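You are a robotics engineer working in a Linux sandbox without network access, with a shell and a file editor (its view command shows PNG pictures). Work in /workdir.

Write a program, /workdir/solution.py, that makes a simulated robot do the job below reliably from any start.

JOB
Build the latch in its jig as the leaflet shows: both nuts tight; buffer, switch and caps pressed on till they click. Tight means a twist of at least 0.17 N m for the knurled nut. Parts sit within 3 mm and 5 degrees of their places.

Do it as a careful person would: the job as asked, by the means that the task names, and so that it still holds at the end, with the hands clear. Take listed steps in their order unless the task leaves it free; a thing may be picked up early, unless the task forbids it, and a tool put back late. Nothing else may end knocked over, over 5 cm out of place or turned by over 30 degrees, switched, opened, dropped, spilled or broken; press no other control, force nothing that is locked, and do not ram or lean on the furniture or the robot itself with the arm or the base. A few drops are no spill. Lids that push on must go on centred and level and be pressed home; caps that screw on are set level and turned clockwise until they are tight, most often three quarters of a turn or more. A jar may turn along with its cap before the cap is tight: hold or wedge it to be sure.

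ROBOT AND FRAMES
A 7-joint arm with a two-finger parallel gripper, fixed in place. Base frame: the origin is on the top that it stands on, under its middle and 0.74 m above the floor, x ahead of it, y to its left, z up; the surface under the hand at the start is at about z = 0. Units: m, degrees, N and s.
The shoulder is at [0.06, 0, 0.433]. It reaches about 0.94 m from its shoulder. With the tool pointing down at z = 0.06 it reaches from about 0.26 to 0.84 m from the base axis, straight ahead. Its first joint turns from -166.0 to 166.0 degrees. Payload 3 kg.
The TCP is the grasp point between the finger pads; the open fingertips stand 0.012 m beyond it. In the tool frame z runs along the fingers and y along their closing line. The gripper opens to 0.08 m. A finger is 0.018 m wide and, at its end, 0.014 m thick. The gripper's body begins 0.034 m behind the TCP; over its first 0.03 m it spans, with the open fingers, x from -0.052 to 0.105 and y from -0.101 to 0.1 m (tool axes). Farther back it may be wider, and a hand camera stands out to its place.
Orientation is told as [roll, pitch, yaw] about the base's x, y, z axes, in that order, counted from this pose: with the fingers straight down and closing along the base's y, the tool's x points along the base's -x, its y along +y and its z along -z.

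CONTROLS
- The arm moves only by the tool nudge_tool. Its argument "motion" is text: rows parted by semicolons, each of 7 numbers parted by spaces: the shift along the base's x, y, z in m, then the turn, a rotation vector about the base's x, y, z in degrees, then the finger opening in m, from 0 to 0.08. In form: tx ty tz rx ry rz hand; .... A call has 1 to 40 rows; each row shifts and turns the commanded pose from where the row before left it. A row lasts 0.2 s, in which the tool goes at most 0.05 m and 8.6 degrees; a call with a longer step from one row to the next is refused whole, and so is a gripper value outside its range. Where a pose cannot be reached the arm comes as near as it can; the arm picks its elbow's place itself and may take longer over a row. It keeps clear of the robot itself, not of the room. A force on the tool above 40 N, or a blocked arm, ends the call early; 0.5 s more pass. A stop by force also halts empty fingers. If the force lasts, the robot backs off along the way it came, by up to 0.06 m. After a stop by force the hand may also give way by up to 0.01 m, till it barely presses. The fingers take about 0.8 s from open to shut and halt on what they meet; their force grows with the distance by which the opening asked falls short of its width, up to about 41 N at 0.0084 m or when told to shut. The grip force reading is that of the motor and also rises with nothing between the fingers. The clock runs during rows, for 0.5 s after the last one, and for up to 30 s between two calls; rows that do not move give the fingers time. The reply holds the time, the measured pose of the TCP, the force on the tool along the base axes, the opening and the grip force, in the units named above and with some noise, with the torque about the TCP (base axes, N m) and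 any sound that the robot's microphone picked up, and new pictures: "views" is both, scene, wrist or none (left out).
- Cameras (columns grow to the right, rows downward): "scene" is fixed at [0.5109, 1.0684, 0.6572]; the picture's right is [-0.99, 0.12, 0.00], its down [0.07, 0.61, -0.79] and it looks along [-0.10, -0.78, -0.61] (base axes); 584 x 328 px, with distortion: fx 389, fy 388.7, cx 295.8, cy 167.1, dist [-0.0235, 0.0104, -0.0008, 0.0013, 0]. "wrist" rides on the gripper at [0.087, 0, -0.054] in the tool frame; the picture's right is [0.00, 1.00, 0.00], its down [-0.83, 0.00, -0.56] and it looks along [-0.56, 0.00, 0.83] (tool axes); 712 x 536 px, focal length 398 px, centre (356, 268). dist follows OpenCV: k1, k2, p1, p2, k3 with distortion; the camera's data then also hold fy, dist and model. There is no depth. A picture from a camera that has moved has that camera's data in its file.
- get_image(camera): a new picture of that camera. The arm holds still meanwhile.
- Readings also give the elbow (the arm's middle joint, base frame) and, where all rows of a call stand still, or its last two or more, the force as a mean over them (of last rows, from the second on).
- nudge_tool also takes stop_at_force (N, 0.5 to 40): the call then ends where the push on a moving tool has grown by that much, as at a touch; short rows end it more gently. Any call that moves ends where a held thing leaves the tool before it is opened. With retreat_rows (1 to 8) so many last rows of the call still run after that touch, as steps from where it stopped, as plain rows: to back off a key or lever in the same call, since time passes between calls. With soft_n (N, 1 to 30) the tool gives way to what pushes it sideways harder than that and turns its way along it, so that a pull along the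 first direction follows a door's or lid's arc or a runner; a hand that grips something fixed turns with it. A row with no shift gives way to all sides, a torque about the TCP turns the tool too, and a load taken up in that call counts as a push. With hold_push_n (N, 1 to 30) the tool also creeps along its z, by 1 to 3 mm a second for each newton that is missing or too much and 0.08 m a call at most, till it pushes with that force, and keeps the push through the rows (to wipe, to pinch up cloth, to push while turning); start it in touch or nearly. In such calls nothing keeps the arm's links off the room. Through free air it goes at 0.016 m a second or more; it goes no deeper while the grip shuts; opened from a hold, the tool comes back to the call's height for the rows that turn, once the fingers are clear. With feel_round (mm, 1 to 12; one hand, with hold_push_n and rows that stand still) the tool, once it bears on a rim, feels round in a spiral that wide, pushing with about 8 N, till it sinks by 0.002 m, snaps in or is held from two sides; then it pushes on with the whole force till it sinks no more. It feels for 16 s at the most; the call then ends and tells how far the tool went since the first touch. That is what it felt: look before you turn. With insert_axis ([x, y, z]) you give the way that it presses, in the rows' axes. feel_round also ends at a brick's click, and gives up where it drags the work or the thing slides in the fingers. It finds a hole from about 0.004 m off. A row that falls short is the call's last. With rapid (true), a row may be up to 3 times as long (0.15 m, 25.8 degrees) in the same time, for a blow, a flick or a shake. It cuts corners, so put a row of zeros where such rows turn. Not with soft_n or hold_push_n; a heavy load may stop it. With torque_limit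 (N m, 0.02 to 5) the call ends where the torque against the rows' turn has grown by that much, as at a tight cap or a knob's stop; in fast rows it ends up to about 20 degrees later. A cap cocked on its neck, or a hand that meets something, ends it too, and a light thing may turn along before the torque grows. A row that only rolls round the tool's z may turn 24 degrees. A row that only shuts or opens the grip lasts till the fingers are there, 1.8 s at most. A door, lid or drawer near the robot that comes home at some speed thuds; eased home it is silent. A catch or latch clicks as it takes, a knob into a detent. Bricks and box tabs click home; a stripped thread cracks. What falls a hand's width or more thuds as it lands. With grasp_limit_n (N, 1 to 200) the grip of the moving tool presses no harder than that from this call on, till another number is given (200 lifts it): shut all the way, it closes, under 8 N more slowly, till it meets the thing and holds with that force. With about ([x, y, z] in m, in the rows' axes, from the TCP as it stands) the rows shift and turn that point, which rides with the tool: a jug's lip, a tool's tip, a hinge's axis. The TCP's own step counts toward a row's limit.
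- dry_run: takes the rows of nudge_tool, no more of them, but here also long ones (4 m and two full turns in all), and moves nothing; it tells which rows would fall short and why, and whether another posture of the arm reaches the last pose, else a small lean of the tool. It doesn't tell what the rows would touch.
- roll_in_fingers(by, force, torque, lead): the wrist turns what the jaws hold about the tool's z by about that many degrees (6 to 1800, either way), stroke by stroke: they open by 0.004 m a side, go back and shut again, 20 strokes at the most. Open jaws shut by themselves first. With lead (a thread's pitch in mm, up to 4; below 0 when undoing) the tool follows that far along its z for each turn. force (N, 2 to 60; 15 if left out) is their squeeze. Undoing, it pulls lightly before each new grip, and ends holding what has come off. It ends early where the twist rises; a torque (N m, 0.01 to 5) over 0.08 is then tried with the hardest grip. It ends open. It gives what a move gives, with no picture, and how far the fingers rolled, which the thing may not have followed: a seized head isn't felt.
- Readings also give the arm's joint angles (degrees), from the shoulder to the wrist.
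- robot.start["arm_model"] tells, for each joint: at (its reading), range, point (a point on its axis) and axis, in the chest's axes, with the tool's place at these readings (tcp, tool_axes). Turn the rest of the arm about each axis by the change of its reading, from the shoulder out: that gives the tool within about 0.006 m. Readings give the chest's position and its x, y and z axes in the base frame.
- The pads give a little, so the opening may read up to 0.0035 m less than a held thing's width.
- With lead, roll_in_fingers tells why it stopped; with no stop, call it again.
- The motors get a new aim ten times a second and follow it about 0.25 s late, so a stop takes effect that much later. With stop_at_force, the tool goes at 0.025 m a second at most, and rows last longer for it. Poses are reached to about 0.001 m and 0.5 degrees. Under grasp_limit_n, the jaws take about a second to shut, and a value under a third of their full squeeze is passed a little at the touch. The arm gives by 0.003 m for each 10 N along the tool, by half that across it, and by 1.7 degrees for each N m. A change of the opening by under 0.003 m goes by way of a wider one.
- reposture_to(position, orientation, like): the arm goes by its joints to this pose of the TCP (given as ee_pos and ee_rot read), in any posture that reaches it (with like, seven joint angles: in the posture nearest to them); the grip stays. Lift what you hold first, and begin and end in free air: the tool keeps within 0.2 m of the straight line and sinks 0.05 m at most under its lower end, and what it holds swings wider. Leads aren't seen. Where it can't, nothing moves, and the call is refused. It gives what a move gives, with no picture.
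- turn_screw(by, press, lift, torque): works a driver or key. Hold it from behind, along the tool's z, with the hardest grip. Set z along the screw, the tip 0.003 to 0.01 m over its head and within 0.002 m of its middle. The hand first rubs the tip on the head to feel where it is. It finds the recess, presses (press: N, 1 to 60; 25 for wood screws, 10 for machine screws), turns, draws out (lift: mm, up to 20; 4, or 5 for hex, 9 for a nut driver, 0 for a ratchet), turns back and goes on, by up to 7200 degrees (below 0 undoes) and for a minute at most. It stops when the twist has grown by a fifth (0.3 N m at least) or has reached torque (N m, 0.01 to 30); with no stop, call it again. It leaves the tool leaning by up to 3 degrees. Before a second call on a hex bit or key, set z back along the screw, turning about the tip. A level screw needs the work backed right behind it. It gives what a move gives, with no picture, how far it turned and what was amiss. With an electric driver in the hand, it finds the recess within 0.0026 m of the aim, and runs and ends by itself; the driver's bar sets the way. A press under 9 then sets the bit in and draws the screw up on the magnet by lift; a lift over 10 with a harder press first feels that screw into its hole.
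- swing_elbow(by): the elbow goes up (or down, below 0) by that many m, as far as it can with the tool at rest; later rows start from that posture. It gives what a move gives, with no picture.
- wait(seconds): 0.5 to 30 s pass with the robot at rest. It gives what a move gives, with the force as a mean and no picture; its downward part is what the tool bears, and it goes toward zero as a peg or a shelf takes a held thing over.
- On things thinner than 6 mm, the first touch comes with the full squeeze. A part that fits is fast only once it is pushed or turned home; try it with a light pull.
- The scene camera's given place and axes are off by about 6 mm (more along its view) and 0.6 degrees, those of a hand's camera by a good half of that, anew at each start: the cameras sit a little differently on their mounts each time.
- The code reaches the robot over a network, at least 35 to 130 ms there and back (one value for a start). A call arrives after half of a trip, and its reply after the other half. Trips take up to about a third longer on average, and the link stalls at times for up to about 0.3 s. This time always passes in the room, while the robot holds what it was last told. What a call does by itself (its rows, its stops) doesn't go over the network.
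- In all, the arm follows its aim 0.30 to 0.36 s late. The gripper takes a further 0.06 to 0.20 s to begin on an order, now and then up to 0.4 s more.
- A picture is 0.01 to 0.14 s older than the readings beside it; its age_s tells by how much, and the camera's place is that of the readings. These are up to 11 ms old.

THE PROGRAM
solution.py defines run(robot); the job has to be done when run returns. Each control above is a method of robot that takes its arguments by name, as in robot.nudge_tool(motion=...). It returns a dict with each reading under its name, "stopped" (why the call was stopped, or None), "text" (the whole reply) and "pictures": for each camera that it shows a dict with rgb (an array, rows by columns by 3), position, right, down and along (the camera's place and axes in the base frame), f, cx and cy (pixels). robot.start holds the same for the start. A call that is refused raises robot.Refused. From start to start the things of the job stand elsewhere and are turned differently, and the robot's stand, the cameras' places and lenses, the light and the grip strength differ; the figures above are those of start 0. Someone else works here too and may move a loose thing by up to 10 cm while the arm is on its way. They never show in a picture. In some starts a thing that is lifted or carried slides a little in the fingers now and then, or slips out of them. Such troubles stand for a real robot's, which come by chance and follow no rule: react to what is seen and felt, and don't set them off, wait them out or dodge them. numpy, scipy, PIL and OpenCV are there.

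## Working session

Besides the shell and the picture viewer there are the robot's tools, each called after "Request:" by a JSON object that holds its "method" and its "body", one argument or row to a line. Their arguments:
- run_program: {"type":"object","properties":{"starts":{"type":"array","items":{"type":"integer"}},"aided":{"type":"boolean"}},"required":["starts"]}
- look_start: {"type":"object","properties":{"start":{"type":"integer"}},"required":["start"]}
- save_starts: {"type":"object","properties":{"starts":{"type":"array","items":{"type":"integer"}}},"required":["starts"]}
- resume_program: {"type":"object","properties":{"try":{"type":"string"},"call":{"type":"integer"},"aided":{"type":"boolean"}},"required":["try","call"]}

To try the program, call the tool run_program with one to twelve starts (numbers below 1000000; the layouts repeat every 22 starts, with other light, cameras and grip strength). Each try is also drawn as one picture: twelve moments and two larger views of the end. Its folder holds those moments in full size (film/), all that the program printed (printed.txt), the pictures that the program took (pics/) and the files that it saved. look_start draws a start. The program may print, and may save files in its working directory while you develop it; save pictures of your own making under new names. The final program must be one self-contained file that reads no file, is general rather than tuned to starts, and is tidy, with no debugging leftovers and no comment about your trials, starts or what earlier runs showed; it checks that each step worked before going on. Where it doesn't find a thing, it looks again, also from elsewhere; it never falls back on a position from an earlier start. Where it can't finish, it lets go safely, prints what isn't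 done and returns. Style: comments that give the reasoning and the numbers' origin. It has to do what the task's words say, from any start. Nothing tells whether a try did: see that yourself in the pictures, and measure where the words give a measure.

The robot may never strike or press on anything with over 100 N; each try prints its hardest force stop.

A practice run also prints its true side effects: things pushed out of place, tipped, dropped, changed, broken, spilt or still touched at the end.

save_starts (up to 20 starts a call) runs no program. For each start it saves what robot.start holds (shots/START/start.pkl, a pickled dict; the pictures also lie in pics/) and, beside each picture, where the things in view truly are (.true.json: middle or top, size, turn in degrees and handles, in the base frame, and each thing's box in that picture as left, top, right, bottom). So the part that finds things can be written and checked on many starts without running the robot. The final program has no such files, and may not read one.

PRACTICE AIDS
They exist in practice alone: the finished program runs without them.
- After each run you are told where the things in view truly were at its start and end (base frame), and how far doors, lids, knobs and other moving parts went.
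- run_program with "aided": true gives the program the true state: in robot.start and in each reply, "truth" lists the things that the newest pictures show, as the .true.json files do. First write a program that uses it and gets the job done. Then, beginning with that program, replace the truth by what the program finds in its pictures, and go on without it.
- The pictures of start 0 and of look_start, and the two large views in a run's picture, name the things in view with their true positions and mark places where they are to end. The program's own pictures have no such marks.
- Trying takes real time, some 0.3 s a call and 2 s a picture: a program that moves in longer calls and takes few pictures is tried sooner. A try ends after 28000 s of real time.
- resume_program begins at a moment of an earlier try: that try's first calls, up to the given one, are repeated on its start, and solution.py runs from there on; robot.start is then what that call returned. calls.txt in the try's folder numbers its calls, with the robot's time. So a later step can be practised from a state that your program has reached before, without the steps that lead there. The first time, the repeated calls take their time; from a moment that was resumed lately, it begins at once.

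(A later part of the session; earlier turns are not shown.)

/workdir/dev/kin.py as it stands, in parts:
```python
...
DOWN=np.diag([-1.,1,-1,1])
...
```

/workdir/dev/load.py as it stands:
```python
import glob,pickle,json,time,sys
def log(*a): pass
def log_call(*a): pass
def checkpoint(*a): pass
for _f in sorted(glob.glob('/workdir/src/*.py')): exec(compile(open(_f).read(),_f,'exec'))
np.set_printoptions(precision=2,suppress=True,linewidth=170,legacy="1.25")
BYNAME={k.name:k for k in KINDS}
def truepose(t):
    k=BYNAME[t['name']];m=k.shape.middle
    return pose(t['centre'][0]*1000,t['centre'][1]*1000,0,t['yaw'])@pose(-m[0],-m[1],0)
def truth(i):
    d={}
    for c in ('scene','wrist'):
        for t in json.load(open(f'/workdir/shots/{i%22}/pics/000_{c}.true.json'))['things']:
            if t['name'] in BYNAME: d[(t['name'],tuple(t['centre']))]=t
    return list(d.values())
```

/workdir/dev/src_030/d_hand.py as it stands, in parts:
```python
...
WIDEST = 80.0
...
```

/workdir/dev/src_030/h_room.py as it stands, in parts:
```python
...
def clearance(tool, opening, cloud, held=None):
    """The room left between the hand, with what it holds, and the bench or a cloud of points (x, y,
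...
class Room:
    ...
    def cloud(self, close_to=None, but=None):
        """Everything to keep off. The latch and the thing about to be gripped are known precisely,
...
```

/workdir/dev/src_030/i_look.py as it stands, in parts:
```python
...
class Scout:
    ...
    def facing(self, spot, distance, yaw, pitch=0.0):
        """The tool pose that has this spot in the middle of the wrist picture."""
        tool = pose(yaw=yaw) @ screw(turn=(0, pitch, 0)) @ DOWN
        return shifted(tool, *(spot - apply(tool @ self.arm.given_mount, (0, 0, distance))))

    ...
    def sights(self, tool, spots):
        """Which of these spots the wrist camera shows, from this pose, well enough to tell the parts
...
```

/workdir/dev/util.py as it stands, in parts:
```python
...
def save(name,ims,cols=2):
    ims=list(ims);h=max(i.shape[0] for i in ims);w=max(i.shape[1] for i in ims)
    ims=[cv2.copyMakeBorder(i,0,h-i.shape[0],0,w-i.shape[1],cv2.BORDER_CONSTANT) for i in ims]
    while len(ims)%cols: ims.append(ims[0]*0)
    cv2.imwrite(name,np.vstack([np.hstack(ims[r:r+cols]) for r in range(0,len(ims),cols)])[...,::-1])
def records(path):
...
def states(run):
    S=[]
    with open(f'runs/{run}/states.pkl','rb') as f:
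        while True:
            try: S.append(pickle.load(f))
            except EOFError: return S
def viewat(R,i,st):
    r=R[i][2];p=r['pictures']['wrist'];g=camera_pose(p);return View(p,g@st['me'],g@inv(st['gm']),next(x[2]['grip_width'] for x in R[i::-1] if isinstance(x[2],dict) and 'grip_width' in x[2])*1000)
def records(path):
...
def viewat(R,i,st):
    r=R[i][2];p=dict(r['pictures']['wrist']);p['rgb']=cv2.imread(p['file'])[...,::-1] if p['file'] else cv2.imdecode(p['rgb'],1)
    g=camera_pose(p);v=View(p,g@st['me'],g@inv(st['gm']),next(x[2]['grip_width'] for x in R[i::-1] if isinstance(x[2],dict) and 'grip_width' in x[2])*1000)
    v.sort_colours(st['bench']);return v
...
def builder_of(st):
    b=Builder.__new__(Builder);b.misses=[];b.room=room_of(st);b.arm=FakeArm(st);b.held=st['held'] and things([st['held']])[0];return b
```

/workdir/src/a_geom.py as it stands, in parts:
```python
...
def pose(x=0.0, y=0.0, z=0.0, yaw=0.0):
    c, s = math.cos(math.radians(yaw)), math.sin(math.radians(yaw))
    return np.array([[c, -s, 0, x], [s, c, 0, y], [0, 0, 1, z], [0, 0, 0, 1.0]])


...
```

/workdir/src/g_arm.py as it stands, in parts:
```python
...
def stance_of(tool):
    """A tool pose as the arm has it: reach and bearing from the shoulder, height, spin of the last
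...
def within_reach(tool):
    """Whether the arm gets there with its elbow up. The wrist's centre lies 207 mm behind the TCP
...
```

```bash
cd /workdir; for s in 46 56 57 58 59 60 61 62; do echo == $s; grep -E "TROUBLE|MISSED|pop|crack|CRASH|twists|DONE|GAVE|aside|examined|unwind" runs/031_start$s/log.txt | cut -c1-190; done
```

```text
== 46
[95] TROUBLE a part slipped out of the fingers [442.2 264.2  73.5] 0.0 
[103] examined rubber buffer [442. 265.  74.] 3 (array([419.22, 281.13,   7.7 ]), 0, 0.77, True)
[110] TROUBLE the rubber buffer cannot be brought to its place [420.5 280.8  47.5] 13.0 
[116] aside rubber buffer lean 0 [477.88  46.55  15.95 121.15  -0.29   0.2 ] [-0.45 -0.73  0.35] [0.4, 0.8, -0.3]
[174] MISSED forked claw [ 1.22 -0.33 -0.71] 41.099999999999994
[181] examined forked claw [150. 229.   4.] 3 None
[181] examined forked claw [ 94. 210.   4.] 0 None
[191] examined forked claw [285. 272.   8.] 3 None
[191] examined forked claw [108.  10.   8.] 0 None
[201] examined forked claw [796. 204.   8.] 2 (array([754.41, 206.26,  24.38]), 75, 0.57, False)
[209] examined forked claw [ 56. -85.   8.] 0 None
[212] examined forked claw [87. 37.  8.] 0 None
[236] examined forked claw [516. 261.  20.] 3 None
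[243] examined forked claw [446. 190.  20.] 3 None
[243] TROUBLE the forked claw cannot be reached [444.5 189.3 134.8] 80.19999999999999 
[246] TROUBLE the forked claw cannot be reached [444.5 189.3 134.9] 80.19999999999999 
[249] TROUBLE the forked claw cannot be reached [444.5 189.3 134.9] 80.19999999999999 
[252] TROUBLE the forked claw cannot be reached [444.5 189.3 134.9] 80.19999999999999 
[255] TROUBLE the forked claw cannot be reached [444.5 189.3 134.9] 80.19999999999999 
[258] TROUBLE the forked claw cannot be reached [444.5 189.3 134.9] 80.19999999999999 
[261] TROUBLE the forked claw cannot be reached [444.5 189.3 134.9] 80.19999999999999 
[264] TROUBLE the forked claw cannot be reached [444.5 189.3 134.9] 80.19999999999999 
[264] GAVE UP the forked claw cannot be reached
== 56
[55] aside sensor switch lean 0 [474.91  35.91  16.15 103.94   0.03   0.04] [ 0.07 -0.97  0.15] [1.2, -0.4, -0.3]
[133] aside forked claw lean 0 [433.49  52.91  14.6   -0.35   0.2   -0.28] [-0.14  0.02  0.5 ] [0.0, -0.3, -0.2]
[190] aside coil spring lean 0 [356.95  -3.63  16.75 -96.29  12.4   -0.78] [0.17 0.28 0.25] [-0.4, 0.1, 0.8]
[219] aside spacer sleeve lean 0 [474.03  36.12  23.17 -66.29 -10.02  -4.84] [ 0.59 -0.43  0.43] [-0.1, 0.3, 0.3]
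[398]    twists 0.197 20.4 [9, 8, 5, 10, 2, 0, 9, 9, 12, 16, 13, 16, 17, 19, 18, 22, 17, 11, 16, 18, 13, 14, 11, 8, 7, 5, 3, 1, 6, 15, 17, 17, 19, 16, 20, 17, 18, 13, 16, 14, 9, 4, 1, -2, 4]
[448]    twists 0.21 19.6 [15, 16, 18, 21, 13, 15, 14, 11, 10, 9, 8, 8, 6, 0, 4, 6, 13, 15, 21, 20, 19, 15, 13, 13, 18, 11, 11, 6, 6, 3, 3, 7, 13, 22, 23, 18, 19, 17, 18, 5, 8, 11, 10, 6, 6]
[498]    twists 0.2 20.0 [-1, 8, 10, 17, 9, 24, 18, 17, 14, 13, 12, 13, 9, 7, 6, 6, 6, 11, 10, 12, 20, 20, 19, 18, 14, 14, 14, 12, 10, 4, 9, 0, 7, 9, 12, 19, 23, 18, 16, 17, 11, 17, 12, 13, 
[548]    twists 0.22 20.3 [8, 4, 6, 7, 16, 16, 25, 25, 16, 14, 16, 14, 10, 16, 9, 6, 8, -2, 8, 6, 11, 22, 18, 19, 19, 15, 13, 14, 11, 8, 5, 5, 4, 0, 9, 12, 15, 24, 24, 17, 18, 16, 14, 11, 9]
[714]    twists 0.203 19.6 [8, 2, 11, 13, 11, 13, 8, 18, 15, 16, 19, 23, 19, 18, 18, 15, 15, 18, 12, 11, 9, 12, 4, 1, 9, 15, 12, 19, 16, 17, 18, 15, 16, 15, 15, 12, 11, 6, -1, 2, 7, 10, 18, 
[764]    twists 0.22 19.4 [18, 15, 20, 14, 11, 12, 9, 12, 5, 4, 1, 6, 9, 11, 23, 21, 22, 16, 17, 12, 13, 10, 9, -8, 6, 2, 5, 6, 16, 18, 22, 17, 23, 13, 16, 10, 10, 12, 9, 8, 3, 0, 3, 11, 18]
[779] aside release lever lean 0 [476.1   44.66  19.45 106.96  20.71   6.07] [-0.87  0.68  0.15] [-0.4, -0.3, -0.2]
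[832] DONE 1405.2
== 57
[65]    heard: pop
[135] aside forked claw lean 0 [518.01  13.    13.48  85.93   0.47   0.14] [0.87 0.37 0.32] [-0.3, 0.2, 1.1]
[169] aside pawl lean 0 [467.44  13.58  28.67  19.17   6.61 -20.4 ] [0.43 0.83 0.23] [0.0, 0.3, 0.0]
[230] aside spacer sleeve lean 0 [390.38  52.87  25.72  -2.64   2.52  45.72] [-0.17 -0.22 -0.42] [-0.1, 0.3, 0.3]
[413]    twists 0.237 22.3 [8, 9, 9, 10, 9, 10, 9, 2, 4, 9, 10, 9, 14, 15, 13, 16, 22, 22, 25, 24, 22, 19, 12, 17, 12, 10, 12, 13, 8, 4, 3, 8, 11, 14, 18, 21, 15, 23, 19, 17, 16, 11, 10, 4, 
[548]    twists 0.22 23.0 [6, 6, 11, 14, 12, 13, 19, 22, 16, 23, 24, 18, 17, 17, 13, 12, 9, 11, 11, 4, 4, 4, 9, 14, 18, 19, 23, 19, 17, 15, 18, 11, 13, 9, 8, 3, 6, 5, 9, 12, 19, 20, 26, 19, 
[563] aside release lever lean 0 [492.92   9.08  19.25  26.19  12.49 -25.35] [0.36 1.67 0.35] [0.5, -0.9, 0.2]
[615] DONE 1140.3
== 58
[85] aside rubber buffer lean 0 [386.5    7.4   21.3   22.73  -4.7   10.57] [-0.98  0.32 -0.4 ] [0.0, -0.4, 0.4]
[256] aside knurled nut lean 0 [475.97  15.48  23.01 164.43 -10.4  -36.75] [-0.41  0.07 -0.31] [0.8, 0.3, 0.0]
[461]    twists 0.287 39.7 [-5, 7, 3, 5, 6, 10, 8, 7, 6, 4, 15, 15, 16, 11, 19, 22, 25, 26, 27, 27, 32]
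[539] TROUBLE the knurled nut cannot be reached [438.9 289.3  96.2] 28.1 
[617] TROUBLE the knurled nut cannot be reached [438.7 289.4  99. ] 32.4 
[695] TROUBLE the knurled nut cannot be reached [438.6 289.3 101.2] 36.3 
[773] TROUBLE the knurled nut cannot be reached [438.6 289.3 101.2] 40.300000000000004 
[851] TROUBLE the knurled nut cannot be reached [438.6 289.3 101.2] 44.3 
[929] TROUBLE the knurled nut cannot be reached [438.6 289.3 101.2] 48.099999999999994 
[1007] TROUBLE the knurled nut cannot be reached [438.6 289.3 101.2] 52.3 
[1085] TROUBLE the knurled nut cannot be reached [438.6 289.3 101.2] 56.5 
[1085] GAVE UP the knurled nut cannot be reached
== 59
[92] aside flanged bush lean 0 [488.82  48.09  22.69 -18.2   -7.6  -22.44] [0.01 0.4  0.21] [-0.1, 0.5, 0.4]
[180] aside coil spring lean 0 [477.79  55.12  16.66 124.93  18.27  12.25] [-0.4  -0.58  0.34] [0.1, 0.3, -0.3]
[212] aside spacer sleeve lean 0 [489.51  48.1   23.05  81.9  -12.41   1.54] [ 0.47  1.07 -0.05] [0.0, 0.0, 1.1]
[380]    twists 0.28 34.4 [10, 14, 9, 11, 13, 2, 5, 6, 13, 15, 16, 18, 15, 19, 24, 24, 25, 23, 29, 28, 27]
[394] aside knurled nut lean 0 [477.37  55.13  21.87 105.03  21.01   6.13] [0.58 0.54 0.13] [0.2, 0.3, 0.2]
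[498]    twists 0.283 34.0 [11, 7, 9, 13, 9, 8, 17, 14, 19, 20, 20, 18, 23, 29, 33]
[512] aside release lever lean 0 [465.44  62.    17.1  153.33   0.42   0.24] [ 0.67 -0.25  0.4 ] [-0.3, 0.5, 0.8]
[567] DONE 1090.7
== 60
[34] aside back plate lean 0 [514.34 -38.78  30.66  38.24 -18.54  23.31] [-0.64 -0.63  0.04] [-0.3, -0.7, -2.8]
[128] aside forked claw lean 0 [481.08 -45.42  13.84  92.74   0.42   0.28] [ 0.21 -0.55  0.16] [1.3, -1.1, 0.5]
[173] aside coil spring lean 0 [472.74 -33.58  15.49  43.92  -9.35   9.22] [ 0.87 -0.91 -0.29] [-0.3, 0.0, 0.6]
[202] aside coil spring lean 0 [472.23 -33.58  15.06  -5.9    1.18  13.  ] [-0.04  0.77 -0.16] [0.1, -0.4, 0.0]
[248] aside spacer sleeve lean 0 [477.09 -31.33  21.86 -58.75  10.56   6.42] [ 0.39 -0.2   0.04] [-0.9, 0.3, 0.0]
[445]    twists 0.307 37.4 [9, 6, 7, 10, 13, 20, 20, 22, 20, 21, 22, 20, 16, 18, 15, 12, 10, 9, 13, 18, 21, 25, 32, 35]
[460] aside knurled nut lean 0 [492.23 -34.06  24.93 164.19  -7.96 -29.23] [-0.41 -0.35 -0.33] [-0.8, 1.4, 0.0]
[575]    twists 0.293 36.9 [4, 7, 6, 11, 9, 10, 15, 15, 16, 18, 23, 14, 12, 9, 9, 11, 21, 18, 23, 25, 30, 33]
[589] aside release lever lean 0 [508.77 -30.51  16.63  97.3    0.36  -0.09] [-0.53 -0.81 -0.13] [0.6, -0.4, 0.0]
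[618] aside push cap lean 0 [484.29 -40.81  18.04  70.76 -28.15   9.8 ] [-0.75  0.12  0.16] [0.4, 0.7, -0.7]
[655] DONE 1250.4
== 61
[77] TROUBLE the rubber buffer cannot be brought to its place [324.6 236.1  45.5] 13.0 
[82] aside rubber buffer lean 0 [469.34  42.81  15.4  107.1    0.05  -0.12] [-1.14  0.38  0.4 ] [0.7, -0.6, 0.1]
[140] TROUBLE a part slipped out of the fingers [483.6 -96.3  44.5] 0.0 
[148] examined forked claw [484. -96.  44.] 3 (array([475.08, -98.48,   4.4 ]), 0, 0.76, True)
[176] aside pawl lean 0 [436.87   7.44  26.53  11.12  -2.21  12.31] [-1.09  0.7  -0.03] [-0.7, 0.6, 0.3]
[252] aside spacer sleeve lean 0 [494.35  36.29  22.58 133.85 -16.32 -15.52] [-1.48  0.54  0.12] [0.1, 0.9, 0.4]
[296] TROUBLE a part slipped out of the fingers [ 319.  -130.6   54.1] 0.1 
[304] examined knurled nut [ 319. -131.   53.] 3 (array([ 319.78, -124.47,    7.45]), 0, 0.76, True)
[418]    twists 0.28 40.2 [6, 9, 11, 12, 15, 14, 17, 17, 24, 22, 22, 17, 17, 12, 7, 5, 7, 14, 23, 31, 30]
[527]    twists 0.3 39.9 [5, 6, 12, 9, 16, 13, 16, 16, 18, 19, 26, 25, 17, 14, 12, 15, 13, 14, 29, 29, 32]
[543] aside release lever lean 0 [455.3   55.07  19.87 128.1   22.94  17.11] [1.73 0.4  0.13] [0.7, 0.2, 0.5]
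[598] DONE 1205.9
== 62
[38] aside back plate lean 0 [629.82  49.2   30.43 131.95 -22.5  -19.78] [0.42 0.17 0.37] [-1.2, -0.6, -1.3]
[51] TROUBLE a part slipped out of the fingers [467.4 448.8  46.4] 0.3 
[59] examined back plate [467. 449.  47.] 3 (array([496.18, 457.51,  18.6 ]), 0, 0.64, True)
[97] TROUBLE the rubber buffer cannot be brought to its place [595.2 137.5  46.4] 13.5 
[103] aside rubber buffer lean 0 [476.29  42.49  16.11 -62.79   0.24  -0.2 ] [ 0.21  0.77 -0.41] [0.0, -0.5, 0.1]
[166] aside forked claw lean 0 [341.04   5.06  15.14   5.24  -0.16   0.55] [-0.62 -0.36  0.36] [0.8, -0.4, 0.3]
[198] aside pawl lean 0 [470.44  52.66  30.08 -47.89  22.34  19.86] [-0.15  0.18 -0.68] [-0.2, 1.0, 0.9]
[241] aside coil spring lean 0 [478.35  49.18  16.73 -59.31  33.23  19.66] [-0.68  0.39  0.17] [-0.4, 0.0, 0.1]
[253] TROUBLE a part slipped out of the fingers [371.4 362.   43.7] 0.0 
[261] examined coil spring [371. 363.  43.] 3 (array([371.48, 362.61,   4.35]), 0, 0.84, True)
[451]    twists 0.26 25.8 [-2, 14, 10, 11, 17, 13, 13, 17, 20, 19, 23, 22, 24, 27, 27, 24, 26, 20, 20, 21, 18, 14, 11, 17, 6, 3, 10, 16, 21, 24, 29, 22, 22, 28, 24, 22, 25, 17, 18, 13, 11, 9
[465] aside knurled nut lean 0 [477.44  49.26  22.86 121.14  24.12  14.07] [-0.27 -0.36  0.34] [-0.2, 0.1, 0.5]
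[592]    twists 0.293 26.5 [6, 6, 12, 5, 14, 15, 14, 13, 9, 5, 8, 7, 8, 13, 16, 17, 24, 21, 26, 23, 28, 26, 27, 23, 25, 22, 20, 22, 16, 5, 16, 13, 9, 6, 9, 17, 24, 29, 35]
[604] TROUBLE a part slipped out of the fingers [328.9 381.8  48. ] 0.0 
[613] examined release lever [327. 382.  48.] 3 (array([267.82, 328.04,  10.25]), 0, 0.72, True)
[624] aside release lever lean 0 [505.56  49.77  15.62   9.94   0.16  -0.18] [-0.3   0.22  0.58] [0.1, 0.2, 0.0]
[675] DONE 1287.1
```

```bash
cd /workdir; sed -n 1,200p runs/031_start57/log.txt | awk -F'[][]' '$2>=45 && $2<=100' | cut -c1-200; echo; awk -F'[][]' '$2>=430 && $2<=545' runs/031_start58/log.txt | cut -c1-200 | tail -22; echo;  awk -F'[][]' '$2>=155 && $2<=182' runs/031_start46/log.txt | cut -c1-200; cat dev/util.py
```

```text
[45]   grip 3.0 [0. 0. 0.] moved [-0.04 -0.09  0.06] [-0.08  0.    0.09] 0.77
[46]    stopped: stopped in row 3: it sank and bears again, or is held from two sides; the commanded pose is now the measured one
[46] felt err (tool axes) [-0.37  0.55 -0.23] height 0.3
[47] centred [-0.58 -0.06 -0.73] [-1.8, 2.0, -2.7]
[50] placed back plate [ 0.41 -0.35] -0.0 like 0.78 104.9
[50] checkpoint back plate
[53] approach sensor switch False True [454.77  47.89  15.   -11.54   0.    -0.  ] 24 32.0 [53.1, 31.9, -3.0, 140.9, 10.5, 7.4, 3.7]
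[53]   seen sensor switch [ 0.53 -0.28  0.  ] [ 0.   -0.   -0.96] 0.92
[55] approach sensor switch True True [454.92  47.81  15.   -12.42  -0.    -0.  ] 24 32.0 [51.9, 39.4, -1.4, 137.4, 11.3, 3.3, 4.2]
[55]   seen sensor switch [-0.04  0.03 -0.  ] [ 0.   -0.    0.05] 0.89
[57] shut 23.6 24 23.2 [-0.2, 0.5, -0.8] middle [0.3  0.06 3.29] moved [-0.35  0.73 -0.  ] [-0.   -0.   -0.43] 0.64
[60]   grip 23.6 [0. 0. 1.] moved [-0.08  0.05 -0.02] [0.04 0.78 0.16] 0.85
[60]   plate [ 0.19 -0.06] 0.07 0.85 467
[60] over [396.33  32.5   35.67  58.13   0.61  -0.61] early 0.0 room 0.2 [28.9, 28.4, -0.2, 151.0, -17.5, 0.1, -44.0]
[62] seat err [-0.16  0.26  7.73] [-0.04 -0.11  0.17] [1.0, 0.2, 1.0] height 7.7
[62] checkpoint seat sensor switch
[63]   grip 23.6 [0. 0. 0.] moved [-0.04 -0.03  0.03] [0.17 0.03 0.32] 0.86
[64]    heard: snap
[64]    stopped: stopped in row 3: it sank and bears again, or is held from two sides; the commanded pose is now the measured one
[64] felt err (tool axes) [-0.47  0.56 -0.32] height 0.3
[65]    heard: pop
[68] placed sensor switch [0.12 0.95] -179.89 like 0.77 135.1
[68] checkpoint sensor switch
[71]    heard: snap
[73] pressed again sensor switch True
[75] approach rubber buffer False True [311.73  43.5   18.5  -73.5    0.    -0.  ] 14 22.0 [37.7, 26.4, 15.2, 161.8, 42.2, -10.2, 39.6]
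[75]   seen rubber buffer [-0.04  0.3  -0.  ] [-0. -0. -0.] 0.96
[77] approach rubber buffer True True [311.91  43.55  18.5  -73.55  -0.    -0.  ] 14 22.0 [32.6, 39.2, 17.8, 156.9, 38.4, -18.5, 39.7]
[77]   seen rubber buffer [ 0.23  0.04 -0.  ] [0. 0. 0.] 0.97
[79] shut 13.0 14 22.8 [-0.7, -0.1, 0.6] middle [-3.65  0.02  9.57] moved [ 1.04 -1.29  0.  ] [0. 0. 0.] 0.95
[82]   grip 13.0 [0. 0. 0.] moved [ 0.03 -0.03  0.06] [-0.02 -0.03 -0.  ] 0.93
[82]   plate [0.19 0.11] 0.01 0.85 577
[82] over [455.88  32.27  40.31  47.8    0.02  -0.19] early 0.0 room 0.1 [26.0, 31.0, 3.8, 140.9, -11.8, 8.1, -38.9]
[84] seat err [0.55 0.47 6.89] [ 0.28  0.08 -0.08] [0.9, 0.6, 0.4] height 6.9
[84] checkpoint seat rubber buffer
[85]   grip 13.0 [0. 0. 0.] moved [ 0.02 -0.02 -0.02] [-0.1   0.06  0.  ] 0.93
[86]    heard: snap
[86]    stopped: stopped in row 3: it sank and bears again, or is held from two sides; the commanded pose is now the measured one
[86] felt err (tool axes) [-0.44 -0.38  1.11] height -1.0
[90] placed rubber buffer [-0.22  0.5 ] 112.21 like 0.77 189.0
[90] checkpoint rubber buffer
[93] approach flanged bush False True [289.43  35.32  20.    54.68   0.    -0.  ] 13 21.0 [40.9, 25.2, -9.6, 167.7, -17.7, -13.2, -40.3]
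[93]   seen flanged bush [-0.1  0.6 -0. ] [-0. -0. -0.] 0.91
[95] approach flanged bush True True [289.69  35.43  20.    54.57  -0.     0.  ] 13 21.0 [42.2, 37.1, -9.3, 162.9, -16.0, -20.4, -39.9]
[95]   seen flanged bush [-0.22  0.73  0.  ] [ 0.  0. -0.] 0.87
[97] shut 12.2 13 23.4 [0.4, 0.6, -0.1] middle [-0.06  0.04  9.62] moved [ 0.83 -0.32  0.  ] [-0. -0. -0.] 0.81
[100]   grip 12.2 [0. 0. 0.] moved [ 0.09  0.01 -0.05] [-0.   0.4 -0. ] 0.94
[100]   plate [-0.07  0.33] 0.09 0.92 524
[100] over [429.99  32.68  42.31  22.48   0.13  -0.36] early 8.0 room 3.2 [31.1, 28.3, 0.7, 146.2, -4.1, 5.8, -19.4]

[431] stroke height 0.8 off [-2.07 -1.53  1.2 ] 839.2 [47.4, 52.6, -15.8, 99.1, -155.8, -32.4, -20.7]
[431] checkpoint stroke
[435]    stopped: stopped in row 18: the torque grew by the amount asked; the commanded pose is now the measured one
[435]   turned True 48 [-1.1, 0.0, 1.2] [0.05, 0.01, -0.11] 23.6 19.0
[438] stroke height 0.1 off [0.03 0.27 0.9 ] 851.9 [47.4, 52.4, -15.6, 99.3, -155.9, -31.5, -21.1]
[438] checkpoint stroke
[461]    twists 0.287 39.7 [-5, 7, 3, 5, 6, 10, 8, 7, 6, 4, 15, 15, 16, 11, 19, 22, 25, 26, 27, 27, 32]
[539] TROUBLE the knurled nut cannot be reached [438.9 289.3  96.2] 28.1 
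[539] checkpoint trouble

[156] shut 12.2 13 26.2 [0.1, 0.2, 0.6] middle [-1.93 -0.42 10.72] moved [0.01 0.35 0.  ] [-0. -0. -0.] 0.69
[159]   grip 12.2 [0. 0. 0.] moved [0.04 0.01 0.04] [-0.13  0.15  0.  ] 0.91
[159]   plate [ 0.12 -0.  ] -0.03 0.65 640
[159] over [450.71  26.14  43.51  98.83  -0.13  -0.02] early 0.0 room 2.9 [25.3, 29.8, 0.4, 142.3, -4.5, 8.2, -95.0]
[161] seat err [ 0.18  0.16 33.69] [-0.31  0.15  0.14] [-0.5, 0.7, -0.2] height 33.7
[161] checkpoint seat flanged bush
[162]   grip 12.2 [0. 0. 0.] moved [ 0.03 -0.02 -0.02] [0.01 0.05 0.  ] 0.82
[163]    stopped: stopped in row 3: it sank and bears again, or is held from two sides; the commanded pose is now the measured one
[163] felt err (tool axes) [-0.85 -0.45  0.01] height -0.0
[166] placed flanged bush [-0.43 -0.17] 160.02 like 0.7 345.6
[166] checkpoint flanged bush
[169] approach forked claw False False [256.34  64.62  16.81 -47.19  33.75  31.26] 33.4 41.4 [47.5, 34.7, 0.6, 141.0, 28.2, 49.5, 3.1]
[169]   seen forked claw [ 0.15 -0.28 -0.  ] [-0.    0.   -0.26] 0.84
[171] approach forked claw True False [256.07  64.55  16.81 -47.38  33.85  31.15] 33.4 41.4 [48.3, 39.3, 2.7, 142.9, 33.1, 43.2, 0.2]
[171]   seen forked claw [ 0.14  0.24 -0.  ] [-0.   -0.   -0.11] 0.88
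[174] MISSED forked claw [ 1.22 -0.33 -0.71] 41.099999999999994
[181]   stray forked claw (array([488.17, 240.77,  29.4 ]), 0, 0.0)
[181]   stray forked claw (array([ 92.89, 209.53,   3.64]), 1, 0.47)
[181]   stray forked claw (array([ 92.89, 209.53,   3.64]), 1, 0.47)
[181]   stray forked claw (array([ 92.89, 209.53,   3.64]), 1, 0.47)
[181]   stray forked claw (array([ 92.89, 209.53,   3.64]), 1, 0.47)
[181] examined forked claw [150. 229.   4.] 3 None
[181] examined forked claw [ 94. 210.   4.] 0 None
exec(open('/workdir/dev/load.py').read())
def overlay(view,items,img=None,z=1,screens=(),col=(255,0,255)):
    img=view.rgb.copy() if img is None else img
    if z!=1 and img.shape[0]==view.rgb.shape[0]: img=cv2.resize(img,None,fx=z,fy=z,interpolation=cv2.INTER_CUBIC)
    for shape,at in items:
        k,o=view.edges_of(shape,at,screens)
        if len(k):
          for p in (view.project(apply(at,shape.points[k]))+0.5)*z-0.5: cv2.circle(img,(int(round(p[0])),int(round(p[1]))),0,col,-1)
    return img
def mkview(v):
    rgb=cv2.imdecode(v[0],1);return View(dict(rgb=rgb,f=398.1,cx=356.,cy=268.),v[1].copy(),v[2],v[3])
def survey(path):
    d=pickle.load(open(path+'/survey.pkl','rb'));d['views']=[mkview(v) for v in d['views']];return d
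def save(name,ims,cols=2):
    ims=list(ims);h=max(i.shape[0] for i in ims);w=max(i.shape[1] for i in ims)
    ims=[cv2.copyMakeBorder(i,0,h-i.shape[0],0,w-i.shape[1],cv2.BORDER_CONSTANT) for i in ims]
    while len(ims)%cols: ims.append(ims[0]*0)
    cv2.imwrite(name,np.vstack([np.hstack(ims[r:r+cols]) for r in range(0,len(ims),cols)])[...,::-1])
def records(path):
    out=[]
    with open(path+'/rec.pkl','rb') as f:
        while True:
            try: n,kw,r=pickle.load(f)
            except EOFError: return out
            if isinstance(r,dict) and r.get('pictures'):
                for p in r['pictures'].values(): p['rgb']=cv2.imdecode(p['rgb'],1)
            out.append((n,kw,r))
def states(run):
    S=[]
    with open(f'runs/{run}/states.pkl','rb') as f:
        while True:
            try: S.append(pickle.load(f))
            except EOFError: return S
def viewat(R,i,st):
    r=R[i][2];p=r['pictures']['wrist'];g=camera_pose(p);return View(p,g@st['me'],g@inv(st['gm']),next(x[2]['grip_width'] for x in R[i::-1] if isinstance(x[2],dict) and 'grip_width' in x[2])*1000)
def records(path):
    out=[]
    if not path.startswith('runs'): path='runs/'+path
    with open(path+'/rec.pkl','rb') as f:
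        while True:
            try: n,kw,r=pickle.load(f)
            except EOFError: return out
            if isinstance(r,dict) and r.get('pictures'):
                for p in r['pictures'].values(): p['file']=path+'/'+p['rgb'] if isinstance(p['rgb'],str) else None
            out.append((n,kw,r))
def viewat(R,i,st):
    r=R[i][2];p=dict(r['pictures']['wrist']);p['rgb']=cv2.imread(p['file'])[...,::-1] if p['file'] else cv2.imdecode(p['rgb'],1)
    g=camera_pose(p);v=View(p,g@st['me'],g@inv(st['gm']),next(x[2]['grip_width'] for x in R[i::-1] if isinstance(x[2],dict) and 'grip_width' in x[2])*1000)
    v.sort_colours(st['bench']);return v
def things(L): return [Thing(KINDS[t[0]],*t[1:]) for t in L]
def room_of(st):
    r=Room();r.jig=st['jig'];r.place_leaflet(st['leaflet']);r.loose=things(st['loose']);r.fitted=things(st['fitted']);return r
class FakeArm:
    def __init__(s,st): s.tool=s.aim=st['aim'];s.given_mount=st['gm']
def builder_of(st):
    b=Builder.__new__(Builder);b.misses=[];b.room=room_of(st);b.arm=FakeArm(st);b.held=st['held'] and things([st['held']])[0];return b
```

```bash
cd /workdir; cat > /tmp/v1.py <<'EOF'
exec(open('/workdir/dev/util.py').read())
import glob
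for run in sorted(glob.glob('runs/03[01]_*')+glob.glob('runs/029_*')):
    R=records(run)
    for i,(n,kw,r) in enumerate(R):
        if isinstance(r,dict) and i+2<len(R) and ('snap' in r.get('text','')):
            nx=R[i+1]
            dz=sum(float(row.split()[2]) for row in nx[1].get('motion','0 0 0').split(';'))*1000
            print(run[5:],i,'feel' if 'feel_round' in kw else 'hold' if 'hold_push_n' in kw else 'low ',kw.get('hold_push_n'),'F',r['force'][2],'z',round(r['ee_pos'][2]*1000,1),'| dz',round(dz,1),'F',nx[2]['force'][2],'moved',round((nx[2]['ee_pos'][2]-r['ee_pos'][2])*1000,1),'POP' if 'pop' in nx[2]['text'] else '', (r['stopped'] or '')[-45:])
EOF
OMP_NUM_THREADS=1 python3 /tmp/v1.py
```

```text
029_start44 59 feel 15 F 0.9 z 37.2 | dz 0.0 F -0.2 moved 0.0  s; the commanded pose is now the measured one
029_start44 77 feel 15 F 1.0 z 46.4 | dz 0.0 F 0.4 moved 0.0  s; the commanded pose is now the measured one
029_start44 515 feel 15 F 0.3 z 63.2 | dz 0.0 F 2.9 moved 0.0  s; the commanded pose is now the measured one
029_start44 532 feel 15 F 0.7 z 64.5 | dz 0.0 F 0.6 moved 0.0  s; the commanded pose is now the measured one
029_start45 78 low  None F 0.5 z 38.0 | dz 0.0 F -0.1 moved 0.0   the row's line, as far along as the tool got
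029_start45 95 feel 15 F 1.4 z 41.1 | dz 0.0 F 0.4 moved 0.0  s; the commanded pose is now the measured one
029_start45 539 hold 12 F 12.7 z 62.3 | dz 3.3 F 2.2 moved 0.0  
029_start45 556 hold 12 F 11.9 z 65.5 | dz 3.1 F 3.8 moved 0.1  
029_start48 61 low  None F 0.1 z 38.9 | dz 0.0 F -0.3 moved -0.1   the row's line, as far along as the tool got
029_start48 79 feel 15 F 1.4 z 41.6 | dz 0.0 F 1.1 moved 0.0  s; the commanded pose is now the measured one
029_start48 479 hold 12 F 12.2 z 63.2 | dz 3.2 F 2.9 moved 0.0  
029_start48 496 feel 15 F 0.6 z 66.0 | dz 0.0 F 0.7 moved 0.0  s; the commanded pose is now the measured one
029_start50 59 feel 15 F 1.1 z 38.3 | dz 0.0 F 1.5 moved 0.0  s; the commanded pose is now the measured one
029_start53 63 feel 15 F 1.8 z 37.5 | dz 0.0 F -0.3 moved 0.0  s; the commanded pose is now the measured one
029_start53 80 feel 15 F 1.0 z 42.1 | dz 0.0 F 0.1 moved 0.0  s; the commanded pose is now the measured one
029_start53 492 hold 8 F 7.4 z 63.1 | dz 1.7 F 6.2 moved 0.0  
029_start53 509 hold 12 F 12.4 z 66.6 | dz 3.2 F 1.6 moved 0.0  
029_start54 62 feel 15 F 0.9 z 39.8 | dz 0.0 F 0.4 moved 0.0  s; the commanded pose is now the measured one
029_start54 82 hold 16 F 14.1 z 39.3 | dz 3.7 F 5.6 moved -0.1  
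029_start54 506 hold 12 F 11.2 z 63.0 | dz 2.9 F 3.5 moved 0.0  
029_start54 523 hold 12 F 10.7 z 64.7 | dz 2.7 F 4.1 moved 0.0  
029_start55 62 low  None F -0.5 z 37.7 | dz 0.0 F 0.7 moved 0.0   the row's line, as far along as the tool got
029_start55 77 low  None F -0.1 z 41.2 | dz 0.0 F 0.0 moved 0.0   the row's line, as far along as the tool got
029_start55 525 feel 15 F 0.8 z 62.1 | dz 0.0 F 0.2 moved 0.0  s; the commanded pose is now the measured one
029_start55 542 feel 15 F 1.2 z 64.8 | dz 0.0 F -0.4 moved 0.0  s; the commanded pose is now the measured one
030_start50 58 feel 15 F 1.8 z 40.5 | dz 0.0 F -0.6 moved 0.0  s; the commanded pose is now the measured one
030_start50 580 feel 15 F 1.7 z 62.1 | dz 0.0 F 0.0 moved 0.0  s; the commanded pose is now the measured one
030_start50 599 feel 15 F 0.8 z 65.6 | dz 0.0 F -0.6 moved 0.0  s; the commanded pose is now the measured one
031_start46 81 low  None F 0.2 z 37.8 | dz 0.0 F 0.6 moved 0.0   the row's line, as far along as the tool got
031_start46 132 feel 15 F 1.1 z 41.8 | dz 0.0 F 0.0 moved 0.0  s; the commanded pose is now the measured one
031_start56 71 feel 15 F 0.4 z 36.3 | dz 0.0 F 0.0 moved 0.0  s; the commanded pose is now the measured one
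031_start56 88 feel 15 F 1.0 z 40.8 | dz 0.0 F -0.3 moved 0.0  s; the commanded pose is now the measured one
031_start56 810 feel 15 F 1.3 z 64.0 | dz 0.0 F -0.3 moved 0.0  s; the commanded pose is now the measured one
031_start56 828 feel 15 F 1.5 z 62.4 | dz 0.0 F -1.0 moved 0.0  s; the commanded pose is now the measured one
031_start57 64 feel 15 F 0.8 z 36.4 | dz 0.0 F 0.5 moved 0.4 POP s; the commanded pose is now the measured one
031_start57 71 low  None F 0.7 z 51.3 | dz 0.0 F -0.1 moved 0.0   the row's line, as far along as the tool got
031_start57 86 feel 15 F 1.1 z 39.6 | dz 0.0 F 0.3 moved 0.0  s; the commanded pose is now the measured one
031_start57 595 feel 15 F 1.1 z 62.1 | dz 0.0 F 0.3 moved 0.0  s; the commanded pose is now the measured one
031_start57 611 hold 8 F 7.3 z 66.0 | dz 1.7 F 5.8 moved 0.0  
031_start58 69 feel 15 F 1.1 z 39.6 | dz 0.0 F 1.1 moved 0.0  s; the commanded pose is now the measured one
031_start58 99 low  None F -1.3 z 42.1 | dz 0.0 F 0.1 moved 0.0   the row's line, as far along as the tool got
031_start59 58 feel 15 F 0.4 z 38.6 | dz 0.0 F -0.6 moved 0.0  s; the commanded pose is now the measured one
031_start59 75 feel 15 F 0.6 z 42.5 | dz 0.0 F -0.7 moved 0.0  s; the commanded pose is now the measured one
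031_start59 545 feel 15 F 0.8 z 63.0 | dz 0.0 F 0.6 moved 0.0  s; the commanded pose is now the measured one
031_start59 563 feel 15 F 1.8 z 64.5 | dz 0.0 F 0.6 moved 0.0  s; the commanded pose is now the measured one
031_start60 67 feel 15 F 1.5 z 38.8 | dz 0.0 F 0.4 moved 0.0  s; the commanded pose is now the measured one
031_start60 84 feel 15 F -0.1 z 41.8 | dz 0.0 F 0.0 moved 0.0  s; the commanded pose is now the measured one
031_start60 633 hold 8 F 7.2 z 62.5 | dz 1.7 F 4.5 moved 0.0  
031_start60 651 feel 15 F 0.5 z 67.7 | dz 0.0 F -0.2 moved 0.0  s; the commanded pose is now the measured one
031_start61 66 feel 15 F 0.6 z 38.0 | dz 0.0 F 0.3 moved 0.0  s; the commanded pose is now the measured one
031_start61 97 low  None F -1.9 z 40.9 | dz 0.0 F -2.0 moved 0.0   the row's line, as far along as the tool got
031_start61 577 feel 15 F 0.4 z 62.8 | dz 0.0 F 0.6 moved 0.0  s; the commanded pose is now the measured one
031_start61 594 feel 15 F 0.8 z 63.4 | dz 0.0 F 0.6 moved 0.0  s; the commanded pose is now the measured one
031_start62 85 low  None F -0.5 z 38.3 | dz 0.0 F 0.0 moved 0.0   the row's line, as far along as the tool got
031_start62 119 feel 15 F 1.1 z 41.4 | dz 0.0 F 0.3 moved 0.0  s; the commanded pose is now the measured one
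031_start62 654 hold 12 F 10.2 z 62.6 | dz 2.6 F 6.0 moved 0.0  
031_start62 671 hold 12 F 14.9 z 66.1 | dz 4.0 F 3.9 moved 0.0  
```

```bash
cd /workdir; cat > /tmp/v2.py <<'EOF'
exec(open('/workdir/dev/util.py').read())
R=records('031_start58')
for i in list(range(225,275,2))+[461,462,463,464,465,466]:
    n,kw,r=R[i]
    if isinstance(r,dict):
        print(i,n,r.get('joint angles'),r.get('ee_pos'),r.get('ee_rot'),r.get('elbow'), r['text'][:330] if n=='dry_run' else '')
EOF
OMP_NUM_THREADS=1 python3 /tmp/v2.py; python3 -c "
import pickle
d=pickle.load(open('/workdir/shots/0/start.pkl','rb'))
print(d['arm_model'])"
```

```text
225 nudge_tool [6.6, 48.2, 17.8, 114.8, -37.5, 22.4, -66.3] [0.5599, 0.2657, 0.0483] [-0.1, 0.3, 120.3] [0.3412, 0.0585, 0.5862] 
227 dry_run None None None None every row is in reach
229 nudge_tool [10.0, 72.1, 28.9, 62.0, -34.8, 53.7, -115.7] [0.7284, 0.3525, 0.0817] [0.0, 0.0, 157.6] [0.3709, 0.0942, 0.4578] 
231 nudge_tool [11.8, 77.8, 27.6, 56.8, -35.0, 52.5, -116.5] [0.7276, 0.3531, 0.0411] [0.0, 0.1, 157.6] [0.3718, 0.1027, 0.4299] 
233 nudge_tool [13.4, 82.6, 27.1, 50.9, -34.6, 52.9, -117.9] [0.7303, 0.3536, 0.0168] [0.0, 0.1, 157.6] [0.368, 0.1112, 0.4024] 
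235 dry_run None None None None every row is in reach
237 nudge_tool [0.4, 44.7, 29.3, 121.9, -51.1, 26.2, -109.9] [0.4979, 0.3072, 0.0788] [-0.1, 0.1, -180.0] [0.3361, 0.0439, 0.6077] 
239 get_image None None None None 
241 nudge_tool [2.2, 47.3, 27.2, 120.1, -52.9, 24.9, -108.4] [0.4989, 0.3078, 0.0601] [0.0, 0.3, 179.9] [0.3371, 0.0461, 0.5943] 
243 nudge_tool [1.9, 46.8, 27.5, 120.3, -52.5, 25.2, -108.7] [0.4994, 0.3077, 0.0639] [0.0, 0.3, 179.9] [0.3384, 0.0454, 0.5986] 
245 dry_run None None None None every row is in reach
247 nudge_tool [11.6, 71.1, 4.9, 67.3, -71.4, 12.2, -101.5] [0.8231, 0.2502, 0.0749] [-0.2, 38.0, -180.0] [0.3775, 0.0719, 0.4614] 
249 nudge_tool [9.8, 84.0, 10.2, 50.4, -65.0, 16.5, -113.5] [0.8507, 0.2473, 0.0378] [0.1, 37.9, 179.8] [0.3778, 0.0663, 0.3831] 
251 nudge_tool [10.3, 92.7, 14.2, 37.7, -60.3, 19.9, -122.5] [0.8615, 0.2512, 0.023] [0.1, 38.0, 179.8] [0.3651, 0.0748, 0.338] 
253 dry_run None None None None every row is in reach
255 nudge_tool [8.0, 42.6, 6.8, 129.0, -156.7, 31.2, -12.5] [0.519, 0.1259, 0.0281] [0.1, 38.0, 179.8] [0.3297, 0.0504, 0.6103] 
257 nudge_tool [8.2, 43.4, 6.8, 128.8, -156.8, 32.1, -12.4] [0.518, 0.127, 0.0229] [0.2, 38.3, 179.9] [0.3314, 0.0493, 0.6068] 
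259 nudge_tool [8.2, 37.5, 6.7, 131.9, -155.2, 29.4, -13.6] [0.5173, 0.1269, 0.0576] [0.2, 38.3, 179.9] [0.3142, 0.0433, 0.6332] 
261 nudge_tool [24.7, 50.1, -14.2, 99.6, -159.8, -32.8, -1.7] [0.5213, 0.1264, 0.0863] [0.0, 0.0, 179.9] [0.335, 0.1046, 0.5741] 
263 nudge_tool [27.2, 57.4, -18.6, 97.6, -147.9, -30.4, -11.4] [0.5182, 0.1271, 0.0347] [0.0, 0.0, 179.9] [0.3468, 0.116, 0.5389] 
265 nudge_tool [26.7, 59.4, -18.3, 96.0, -147.4, -30.0, -11.8] [0.52, 0.1267, 0.0216] [0.0, 0.0, 179.9] [0.3478, 0.1176, 0.5259] 
267 dry_run None None None None every row is in reach
269 nudge_tool [48.4, 50.5, -16.9, 99.9, -155.9, -33.0, -2.6] [0.4405, 0.2902, 0.0854] [0.1, 0.1, -160.3] [0.2739, 0.2062, 0.5731] 
271 nudge_tool [51.1, 52.4, -20.8, 100.3, -149.2, -32.7, -8.3] [0.4402, 0.2895, 0.0735] [0.2, 0.4, -160.3] [0.2695, 0.2112, 0.5627] 
273 nudge_tool [46.4, 45.2, -13.2, 103.1, -162.9, -32.4, 3.0] [0.4375, 0.2881, 0.1141] [-0.1, 1.2, -160.3] [0.2671, 0.1933, 0.5975] 
461 nudge_tool [52.1, 53.6, -22.4, 100.1, -146.2, -33.1, 12.7] [0.4393, 0.2894, 0.0678] [0.1, 0.1, 176.4] [0.2705, 0.2145, 0.559] 
462 nudge_tool [52.4, 53.7, -22.6, 100.1, -145.9, -33.2, 13.3] [0.4388, 0.2907, 0.0678] [0.2, 0.1, 175.8] [0.2682, 0.218, 0.5579] 
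463 nudge_tool [50.5, 52.9, -20.0, 99.6, -150.1, -32.8, 16.6] [0.4399, 0.2905, 0.0712] [0.1, 0.1, 175.7] [0.2713, 0.212, 0.5616] 
464 nudge_tool [45.5, 48.4, -12.1, 100.4, -163.6, -32.9, 27.7] [0.4389, 0.2893, 0.0966] [0.1, 0.1, 175.7] [0.2755, 0.1995, 0.5818] 
465 dry_run None None None None would fall short: row 2, 4, 6 (row 2: joint 5, 6 at its end (1 is at the shoulder); short by 0.032 m and 3.0 degrees; another posture of the arm reaches the last pose)
466 dry_run None None None None would fall short: row 2, 4, 6 (row 2: joint 5, 6 at its end (1 is at the shoulder); short by 0.032 m and 3.0 degrees; another posture of the arm reaches the last pose)
{'at': [-11.91, -5.79, -3.15, 150.59, -0.55, 35.19, -14.58], 'range': [[-164.0, 164.0], [-99.0, 99.0], [-164.0, 164.0], [6.0, 174.0], [-164.0, 164.0], [-33.0, 179.0], [-209.0, 119.0]], 'point': [[0.06, 0.0, 0.0], [0.06, 0.0, 0.0], [0.0288, 0.0066, 0.3144], [0.1081, -0.0148, 0.3227], [0.3873, -0.0882, 0.0565], [0.3873, -0.0882, 0.0565], [0.4724, -0.1104, -0.0505]], 'axis': [[0.0, 0.0, 1.0], [0.2063, 0.9785, 0.0], [-0.0988, 0.0208, 0.9949], [0.2595, 0.9657, 0.0055], [0.5577, -0.1451, -0.8172], [0.2519, 0.9678, 0.0], [0.0, 0.0, -1.0]], 'slides': [False, False, False, False, False, False, False], 'tcp': [0.4724, -0.1104, -0.1505], 'tool_axes': [[-1.0, 0.0001, 0.0], [0.0001, 1.0, 0.0001], [0.0, 0.0, -1.0]]}
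```

```bash
cd /workdir; cat > /tmp/v3.py <<'EOF'
exec(open('/workdir/dev/util.py').read())
run='031_start46';R=records(run);S=states(run)
st=[s for n,t,s in S if n==166][-1]
b=builder_of(st)
ims=[]
for i in range(167,182):
    n,kw,r=R[i]
    print(i,n,r.get('ee_pos'),r.get('ee_rot'),r.get('force'),r.get('grip_width'),r.get('joint angles'),bool(r.get('pictures')))
    if r.get('pictures'): ims.append(viewat(R,i,st).rgb)
save('pics/s1.png',ims,3)
spot=np.array([94,210,10.])
bearing=stance_of(pose(*spot)@DOWN)[1];cloud=b.room.cloud()
for side in (155,):
    for aside,distance,pitch in itertools.product((0,25,-25,45),(190,240),(12,30,-5)):
        tool=b.facing(spot,distance,bearing+side+aside,pitch)
        print(side+aside,distance,pitch,stance_of(tool).round(),within_reach(tool),round(clearance(tool,WIDEST,cloud),1),b.sights(tool,spot[None]))
EOF
OMP_NUM_THREADS=1 python3 /tmp/v3.py; cat dev/load.py; cat dev/kin.py | head -50
```

```text
167 dry_run None None None None None False
168 nudge_tool [0.2141, 0.2482, 0.0631] [0.2, 45.9, 17.8] [0.6, 0.3, 0.3] 0.0412 [47.6, 34.6, 0.7, 140.8, 28.2, 49.7, 3.4] True
169 nudge_tool [0.2148, 0.2459, 0.0621] [0.2, 45.9, 17.9] [-0.7, -0.5, -0.2] 0.0412 [47.5, 34.7, 0.6, 141.0, 28.2, 49.5, 3.1] True
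170 dry_run None None None None None False
171 nudge_tool [0.1834, 0.2347, 0.0316] [0.2, 45.9, 17.3] [0.6, 0.9, 0.1] 0.0412 [48.3, 39.3, 2.7, 142.9, 33.1, 43.2, 0.2] True
172 nudge_tool [0.1714, 0.231, 0.0165] [0.2, 45.9, 17.3] [0.2, 0.7, 0.2] 0.0412 [48.1, 42.0, 4.1, 142.9, 34.7, 40.4, -0.8] False
173 nudge_tool [0.1714, 0.2311, 0.0165] [0.2, 45.9, 17.3] [0.9, -0.4, 0.3] 0.0001 [48.1, 42.0, 4.1, 142.9, 34.7, 40.4, -0.8] True
174 nudge_tool [0.1714, 0.2311, 0.0165] [0.2, 45.9, 17.3] [0.2, 0.5, 0.9] 0.0411 [48.1, 42.0, 4.1, 142.9, 34.7, 40.4, -0.8] False
175 nudge_tool [0.1833, 0.2357, 0.0321] [0.2, 45.9, 17.3] [0.0, -0.9, -1.0] 0.0411 [48.2, 39.2, 2.9, 142.8, 32.9, 43.2, 0.5] False
176 dry_run None None None None None False
177 nudge_tool [0.1832, 0.2318, 0.1098] [0.1, 30.0, 3.4] [0.0, 0.9, -0.4] 0.0802 [48.7, 16.7, 6.7, 160.7, 46.1, 30.4, 6.5] True
178 dry_run None None None None None False
179 nudge_tool [0.1395, 0.2573, 0.1579] [0.2, 30.1, 113.5] [-0.3, -1.1, 0.2] 0.0802 [71.2, 6.7, 7.5, 160.7, -26.6, 41.4, -10.0] True
180 dry_run None None None None None False
181 nudge_tool [0.1946, 0.2712, 0.1513] [0.3, -4.9, -136.7] [0.0, 0.4, 0.4] 0.0802 [48.4, 6.0, 13.8, 168.8, -0.7, 10.1, -160.3] True
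155 190 12 [211.  81. 114. 155.  -5. -11.] False -4.5 [ True]
155 190 30 [183.  85. 109. 151. -15. -26.] False -48.7 [False]
155 190 -5 [239.  78. 110. 158.   2.   5.] False -7.7 [ True]
155 240 12 [228.  79. 161. 157.  -5. -11.] False 13.6 [ True]
155 240 30 [186.  85. 159. 151. -14. -26.] False -48.8 [False]
155 240 -5 [269.  75. 149. 161.   2.   5.] False 20.0 [ True]
180 190 12 [211.  81. 114. 180.   0. -12.] False -4.4 [ True]
180 190 30 [179.  81. 109. 180.   0. -30.] False -54.2 [False]
180 190 -5 [242.  81. 110. 180.  -0.   5.] False 1.0 [ True]
180 240 12 [230.  81. 161. 180.   0. -12.] False 20.0 [ True]
180 240 30 [183.  81. 159. 180.   0. -30.] False -54.3 [False]
180 240 -5 [274.  81. 149. 180.  -0.   5.] False 20.0 [ True]
130 190 12 [211.  81. 114. 130.  -9.  -8.] False -4.5 [ True]
130 190 30 [192.  88. 109. 122. -25. -16.] False -27.7 [False]
130 190 -5 [232.  75. 110. 136.   3.   4.] False -7.1 [ True]
130 240 12 [224.  77. 161. 134.  -9.  -8.] False 16.5 [ True]
130 240 30 [194.  87. 159. 123. -25. -16.] False -24.1 [False]
130 240 -5 [256.  70. 149. 141.   3.   4.] False 20.0 [ True]
200 190 12 [212.  81. 114. 200.   4. -11.] False -4.3 [ True]
200 190 30 [182.  77. 109. 204.  12. -27.] False -54.9 [False]
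200 190 -5 [240.  83. 110. 198.  -2.   5.] False -0.7 [ True]
200 240 12 [229.  82. 161. 199.   4. -11.] False 15.8 [ True]
200 240 30 [185.  77. 159. 203.  12. -28.] False -53.1 [False]
200 240 -5 [271.  85. 149. 196.  -1.   5.] False 20.0 [ True]
import glob,pickle,json,time,sys
def log(*a): pass
def log_call(*a): pass
def checkpoint(*a): pass
for _f in sorted(glob.glob('/workdir/src/*.py')): exec(compile(open(_f).read(),_f,'exec'))
np.set_printoptions(precision=2,suppress=True,linewidth=170,legacy="1.25")
BYNAME={k.name:k for k in KINDS}
def truepose(t):
    k=BYNAME[t['name']];m=k.shape.middle
    return pose(t['centre'][0]*1000,t['centre'][1]*1000,0,t['yaw'])@pose(-m[0],-m[1],0)
def truth(i):
    d={}
    for c in ('scene','wrist'):
        for t in json.load(open(f'/workdir/shots/{i%22}/pics/000_{c}.true.json'))['things']:
            if t['name'] in BYNAME: d[(t['name'],tuple(t['centre']))]=t
    return list(d.values())
import sys,pickle
exec(open('/workdir/src/a_geom.py').read())
class Kin:
    def __init__(s,start):
        m=start['arm_model'];s.q0=np.array(m['at']);s.rng=np.array(m['range'])
        ch=np.array(start['chest position'])*1000
        s.pt=np.array(m['point'])*1000+ch;s.ax=unit(np.array(m['axis']))
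        s.T0=np.eye(4);s.T0[:3,:3]=np.array(m['tool_axes']).T;s.T0[:3,3]=np.array(m['tcp'])*1000+ch
    def fk(s,q):
        T=np.eye(4);P=[];A=[]
        for p,a,d in zip(s.pt,s.ax,q-s.q0):
            P.append(apply(T,p));A.append(T[:3,:3]@a)
            S=screw(turn=a*d);S[:3,3]=p-S[:3,:3]@p;T=T@S
        return T@s.T0,np.array(P),np.array(A)
    def ik(s,T,yawrel=None):
        az=math.degrees(math.atan2(T[1,3],T[0,3]-60))
        yaw=math.degrees(math.atan2(-T[0,1],T[1,1]))
        q=np.array([az,35,0,115,0,30,wrap(az-yaw+45)-45])
        for it in range(40):
            F,P,A=s.fk(q)
            e=np.r_[T[:3,3]-F[:3,3],np.radians(turn_between(F,T))*300]
            J=np.vstack([np.cross(A,F[:3,3]-P).T,A.T*300]);J[:,2]=0
            d=np.degrees(J.T@np.linalg.solve(J@J.T+100*np.eye(6),e))
            q=np.clip(q+d*min(1,20/np.abs(d).max()),s.rng[:,0]+2,s.rng[:,1]-2)
            if np.linalg.norm(e)<0.2:break
        return q,np.linalg.norm(e)
DOWN=np.diag([-1.,1,-1,1])
def tool(x,y,z,yaw,pitch=0): return pose(x,y,z,yaw)@screw(turn=(0,pitch,0))@DOWN
if __name__=='__main__':
    np.set_printoptions(precision=1,suppress=True,linewidth=150)
    k=Kin(pickle.load(open('/workdir/shots/0/start.pkl','rb')))
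    print(k.fk(np.array([24.9, 32.6, 7.7, 131.8, -15.5, 15.9, 80.0]))[0][:3,3],k.fk(np.array([60.7, 76.3, -55.7, 93.6, 97.2, 78.7, 37.2]))[0][:3,3])
    for x,p in [(180,0),(180,20),(180,30),(180,45),(220,0),(220,20),(260,0),(300,0),(400,0),(500,0),(700,0),(800,0),(840,0),(860,0),(860,-10),(900,-10),(900,-20),(900,-30),(950,-35)]:
        q,e=k.ik(tool(x,0,14,0,p));print(x,p,q,round(e,1),k.fk(q)[1][[3,5,6]][:,[0,2]].ravel())
```

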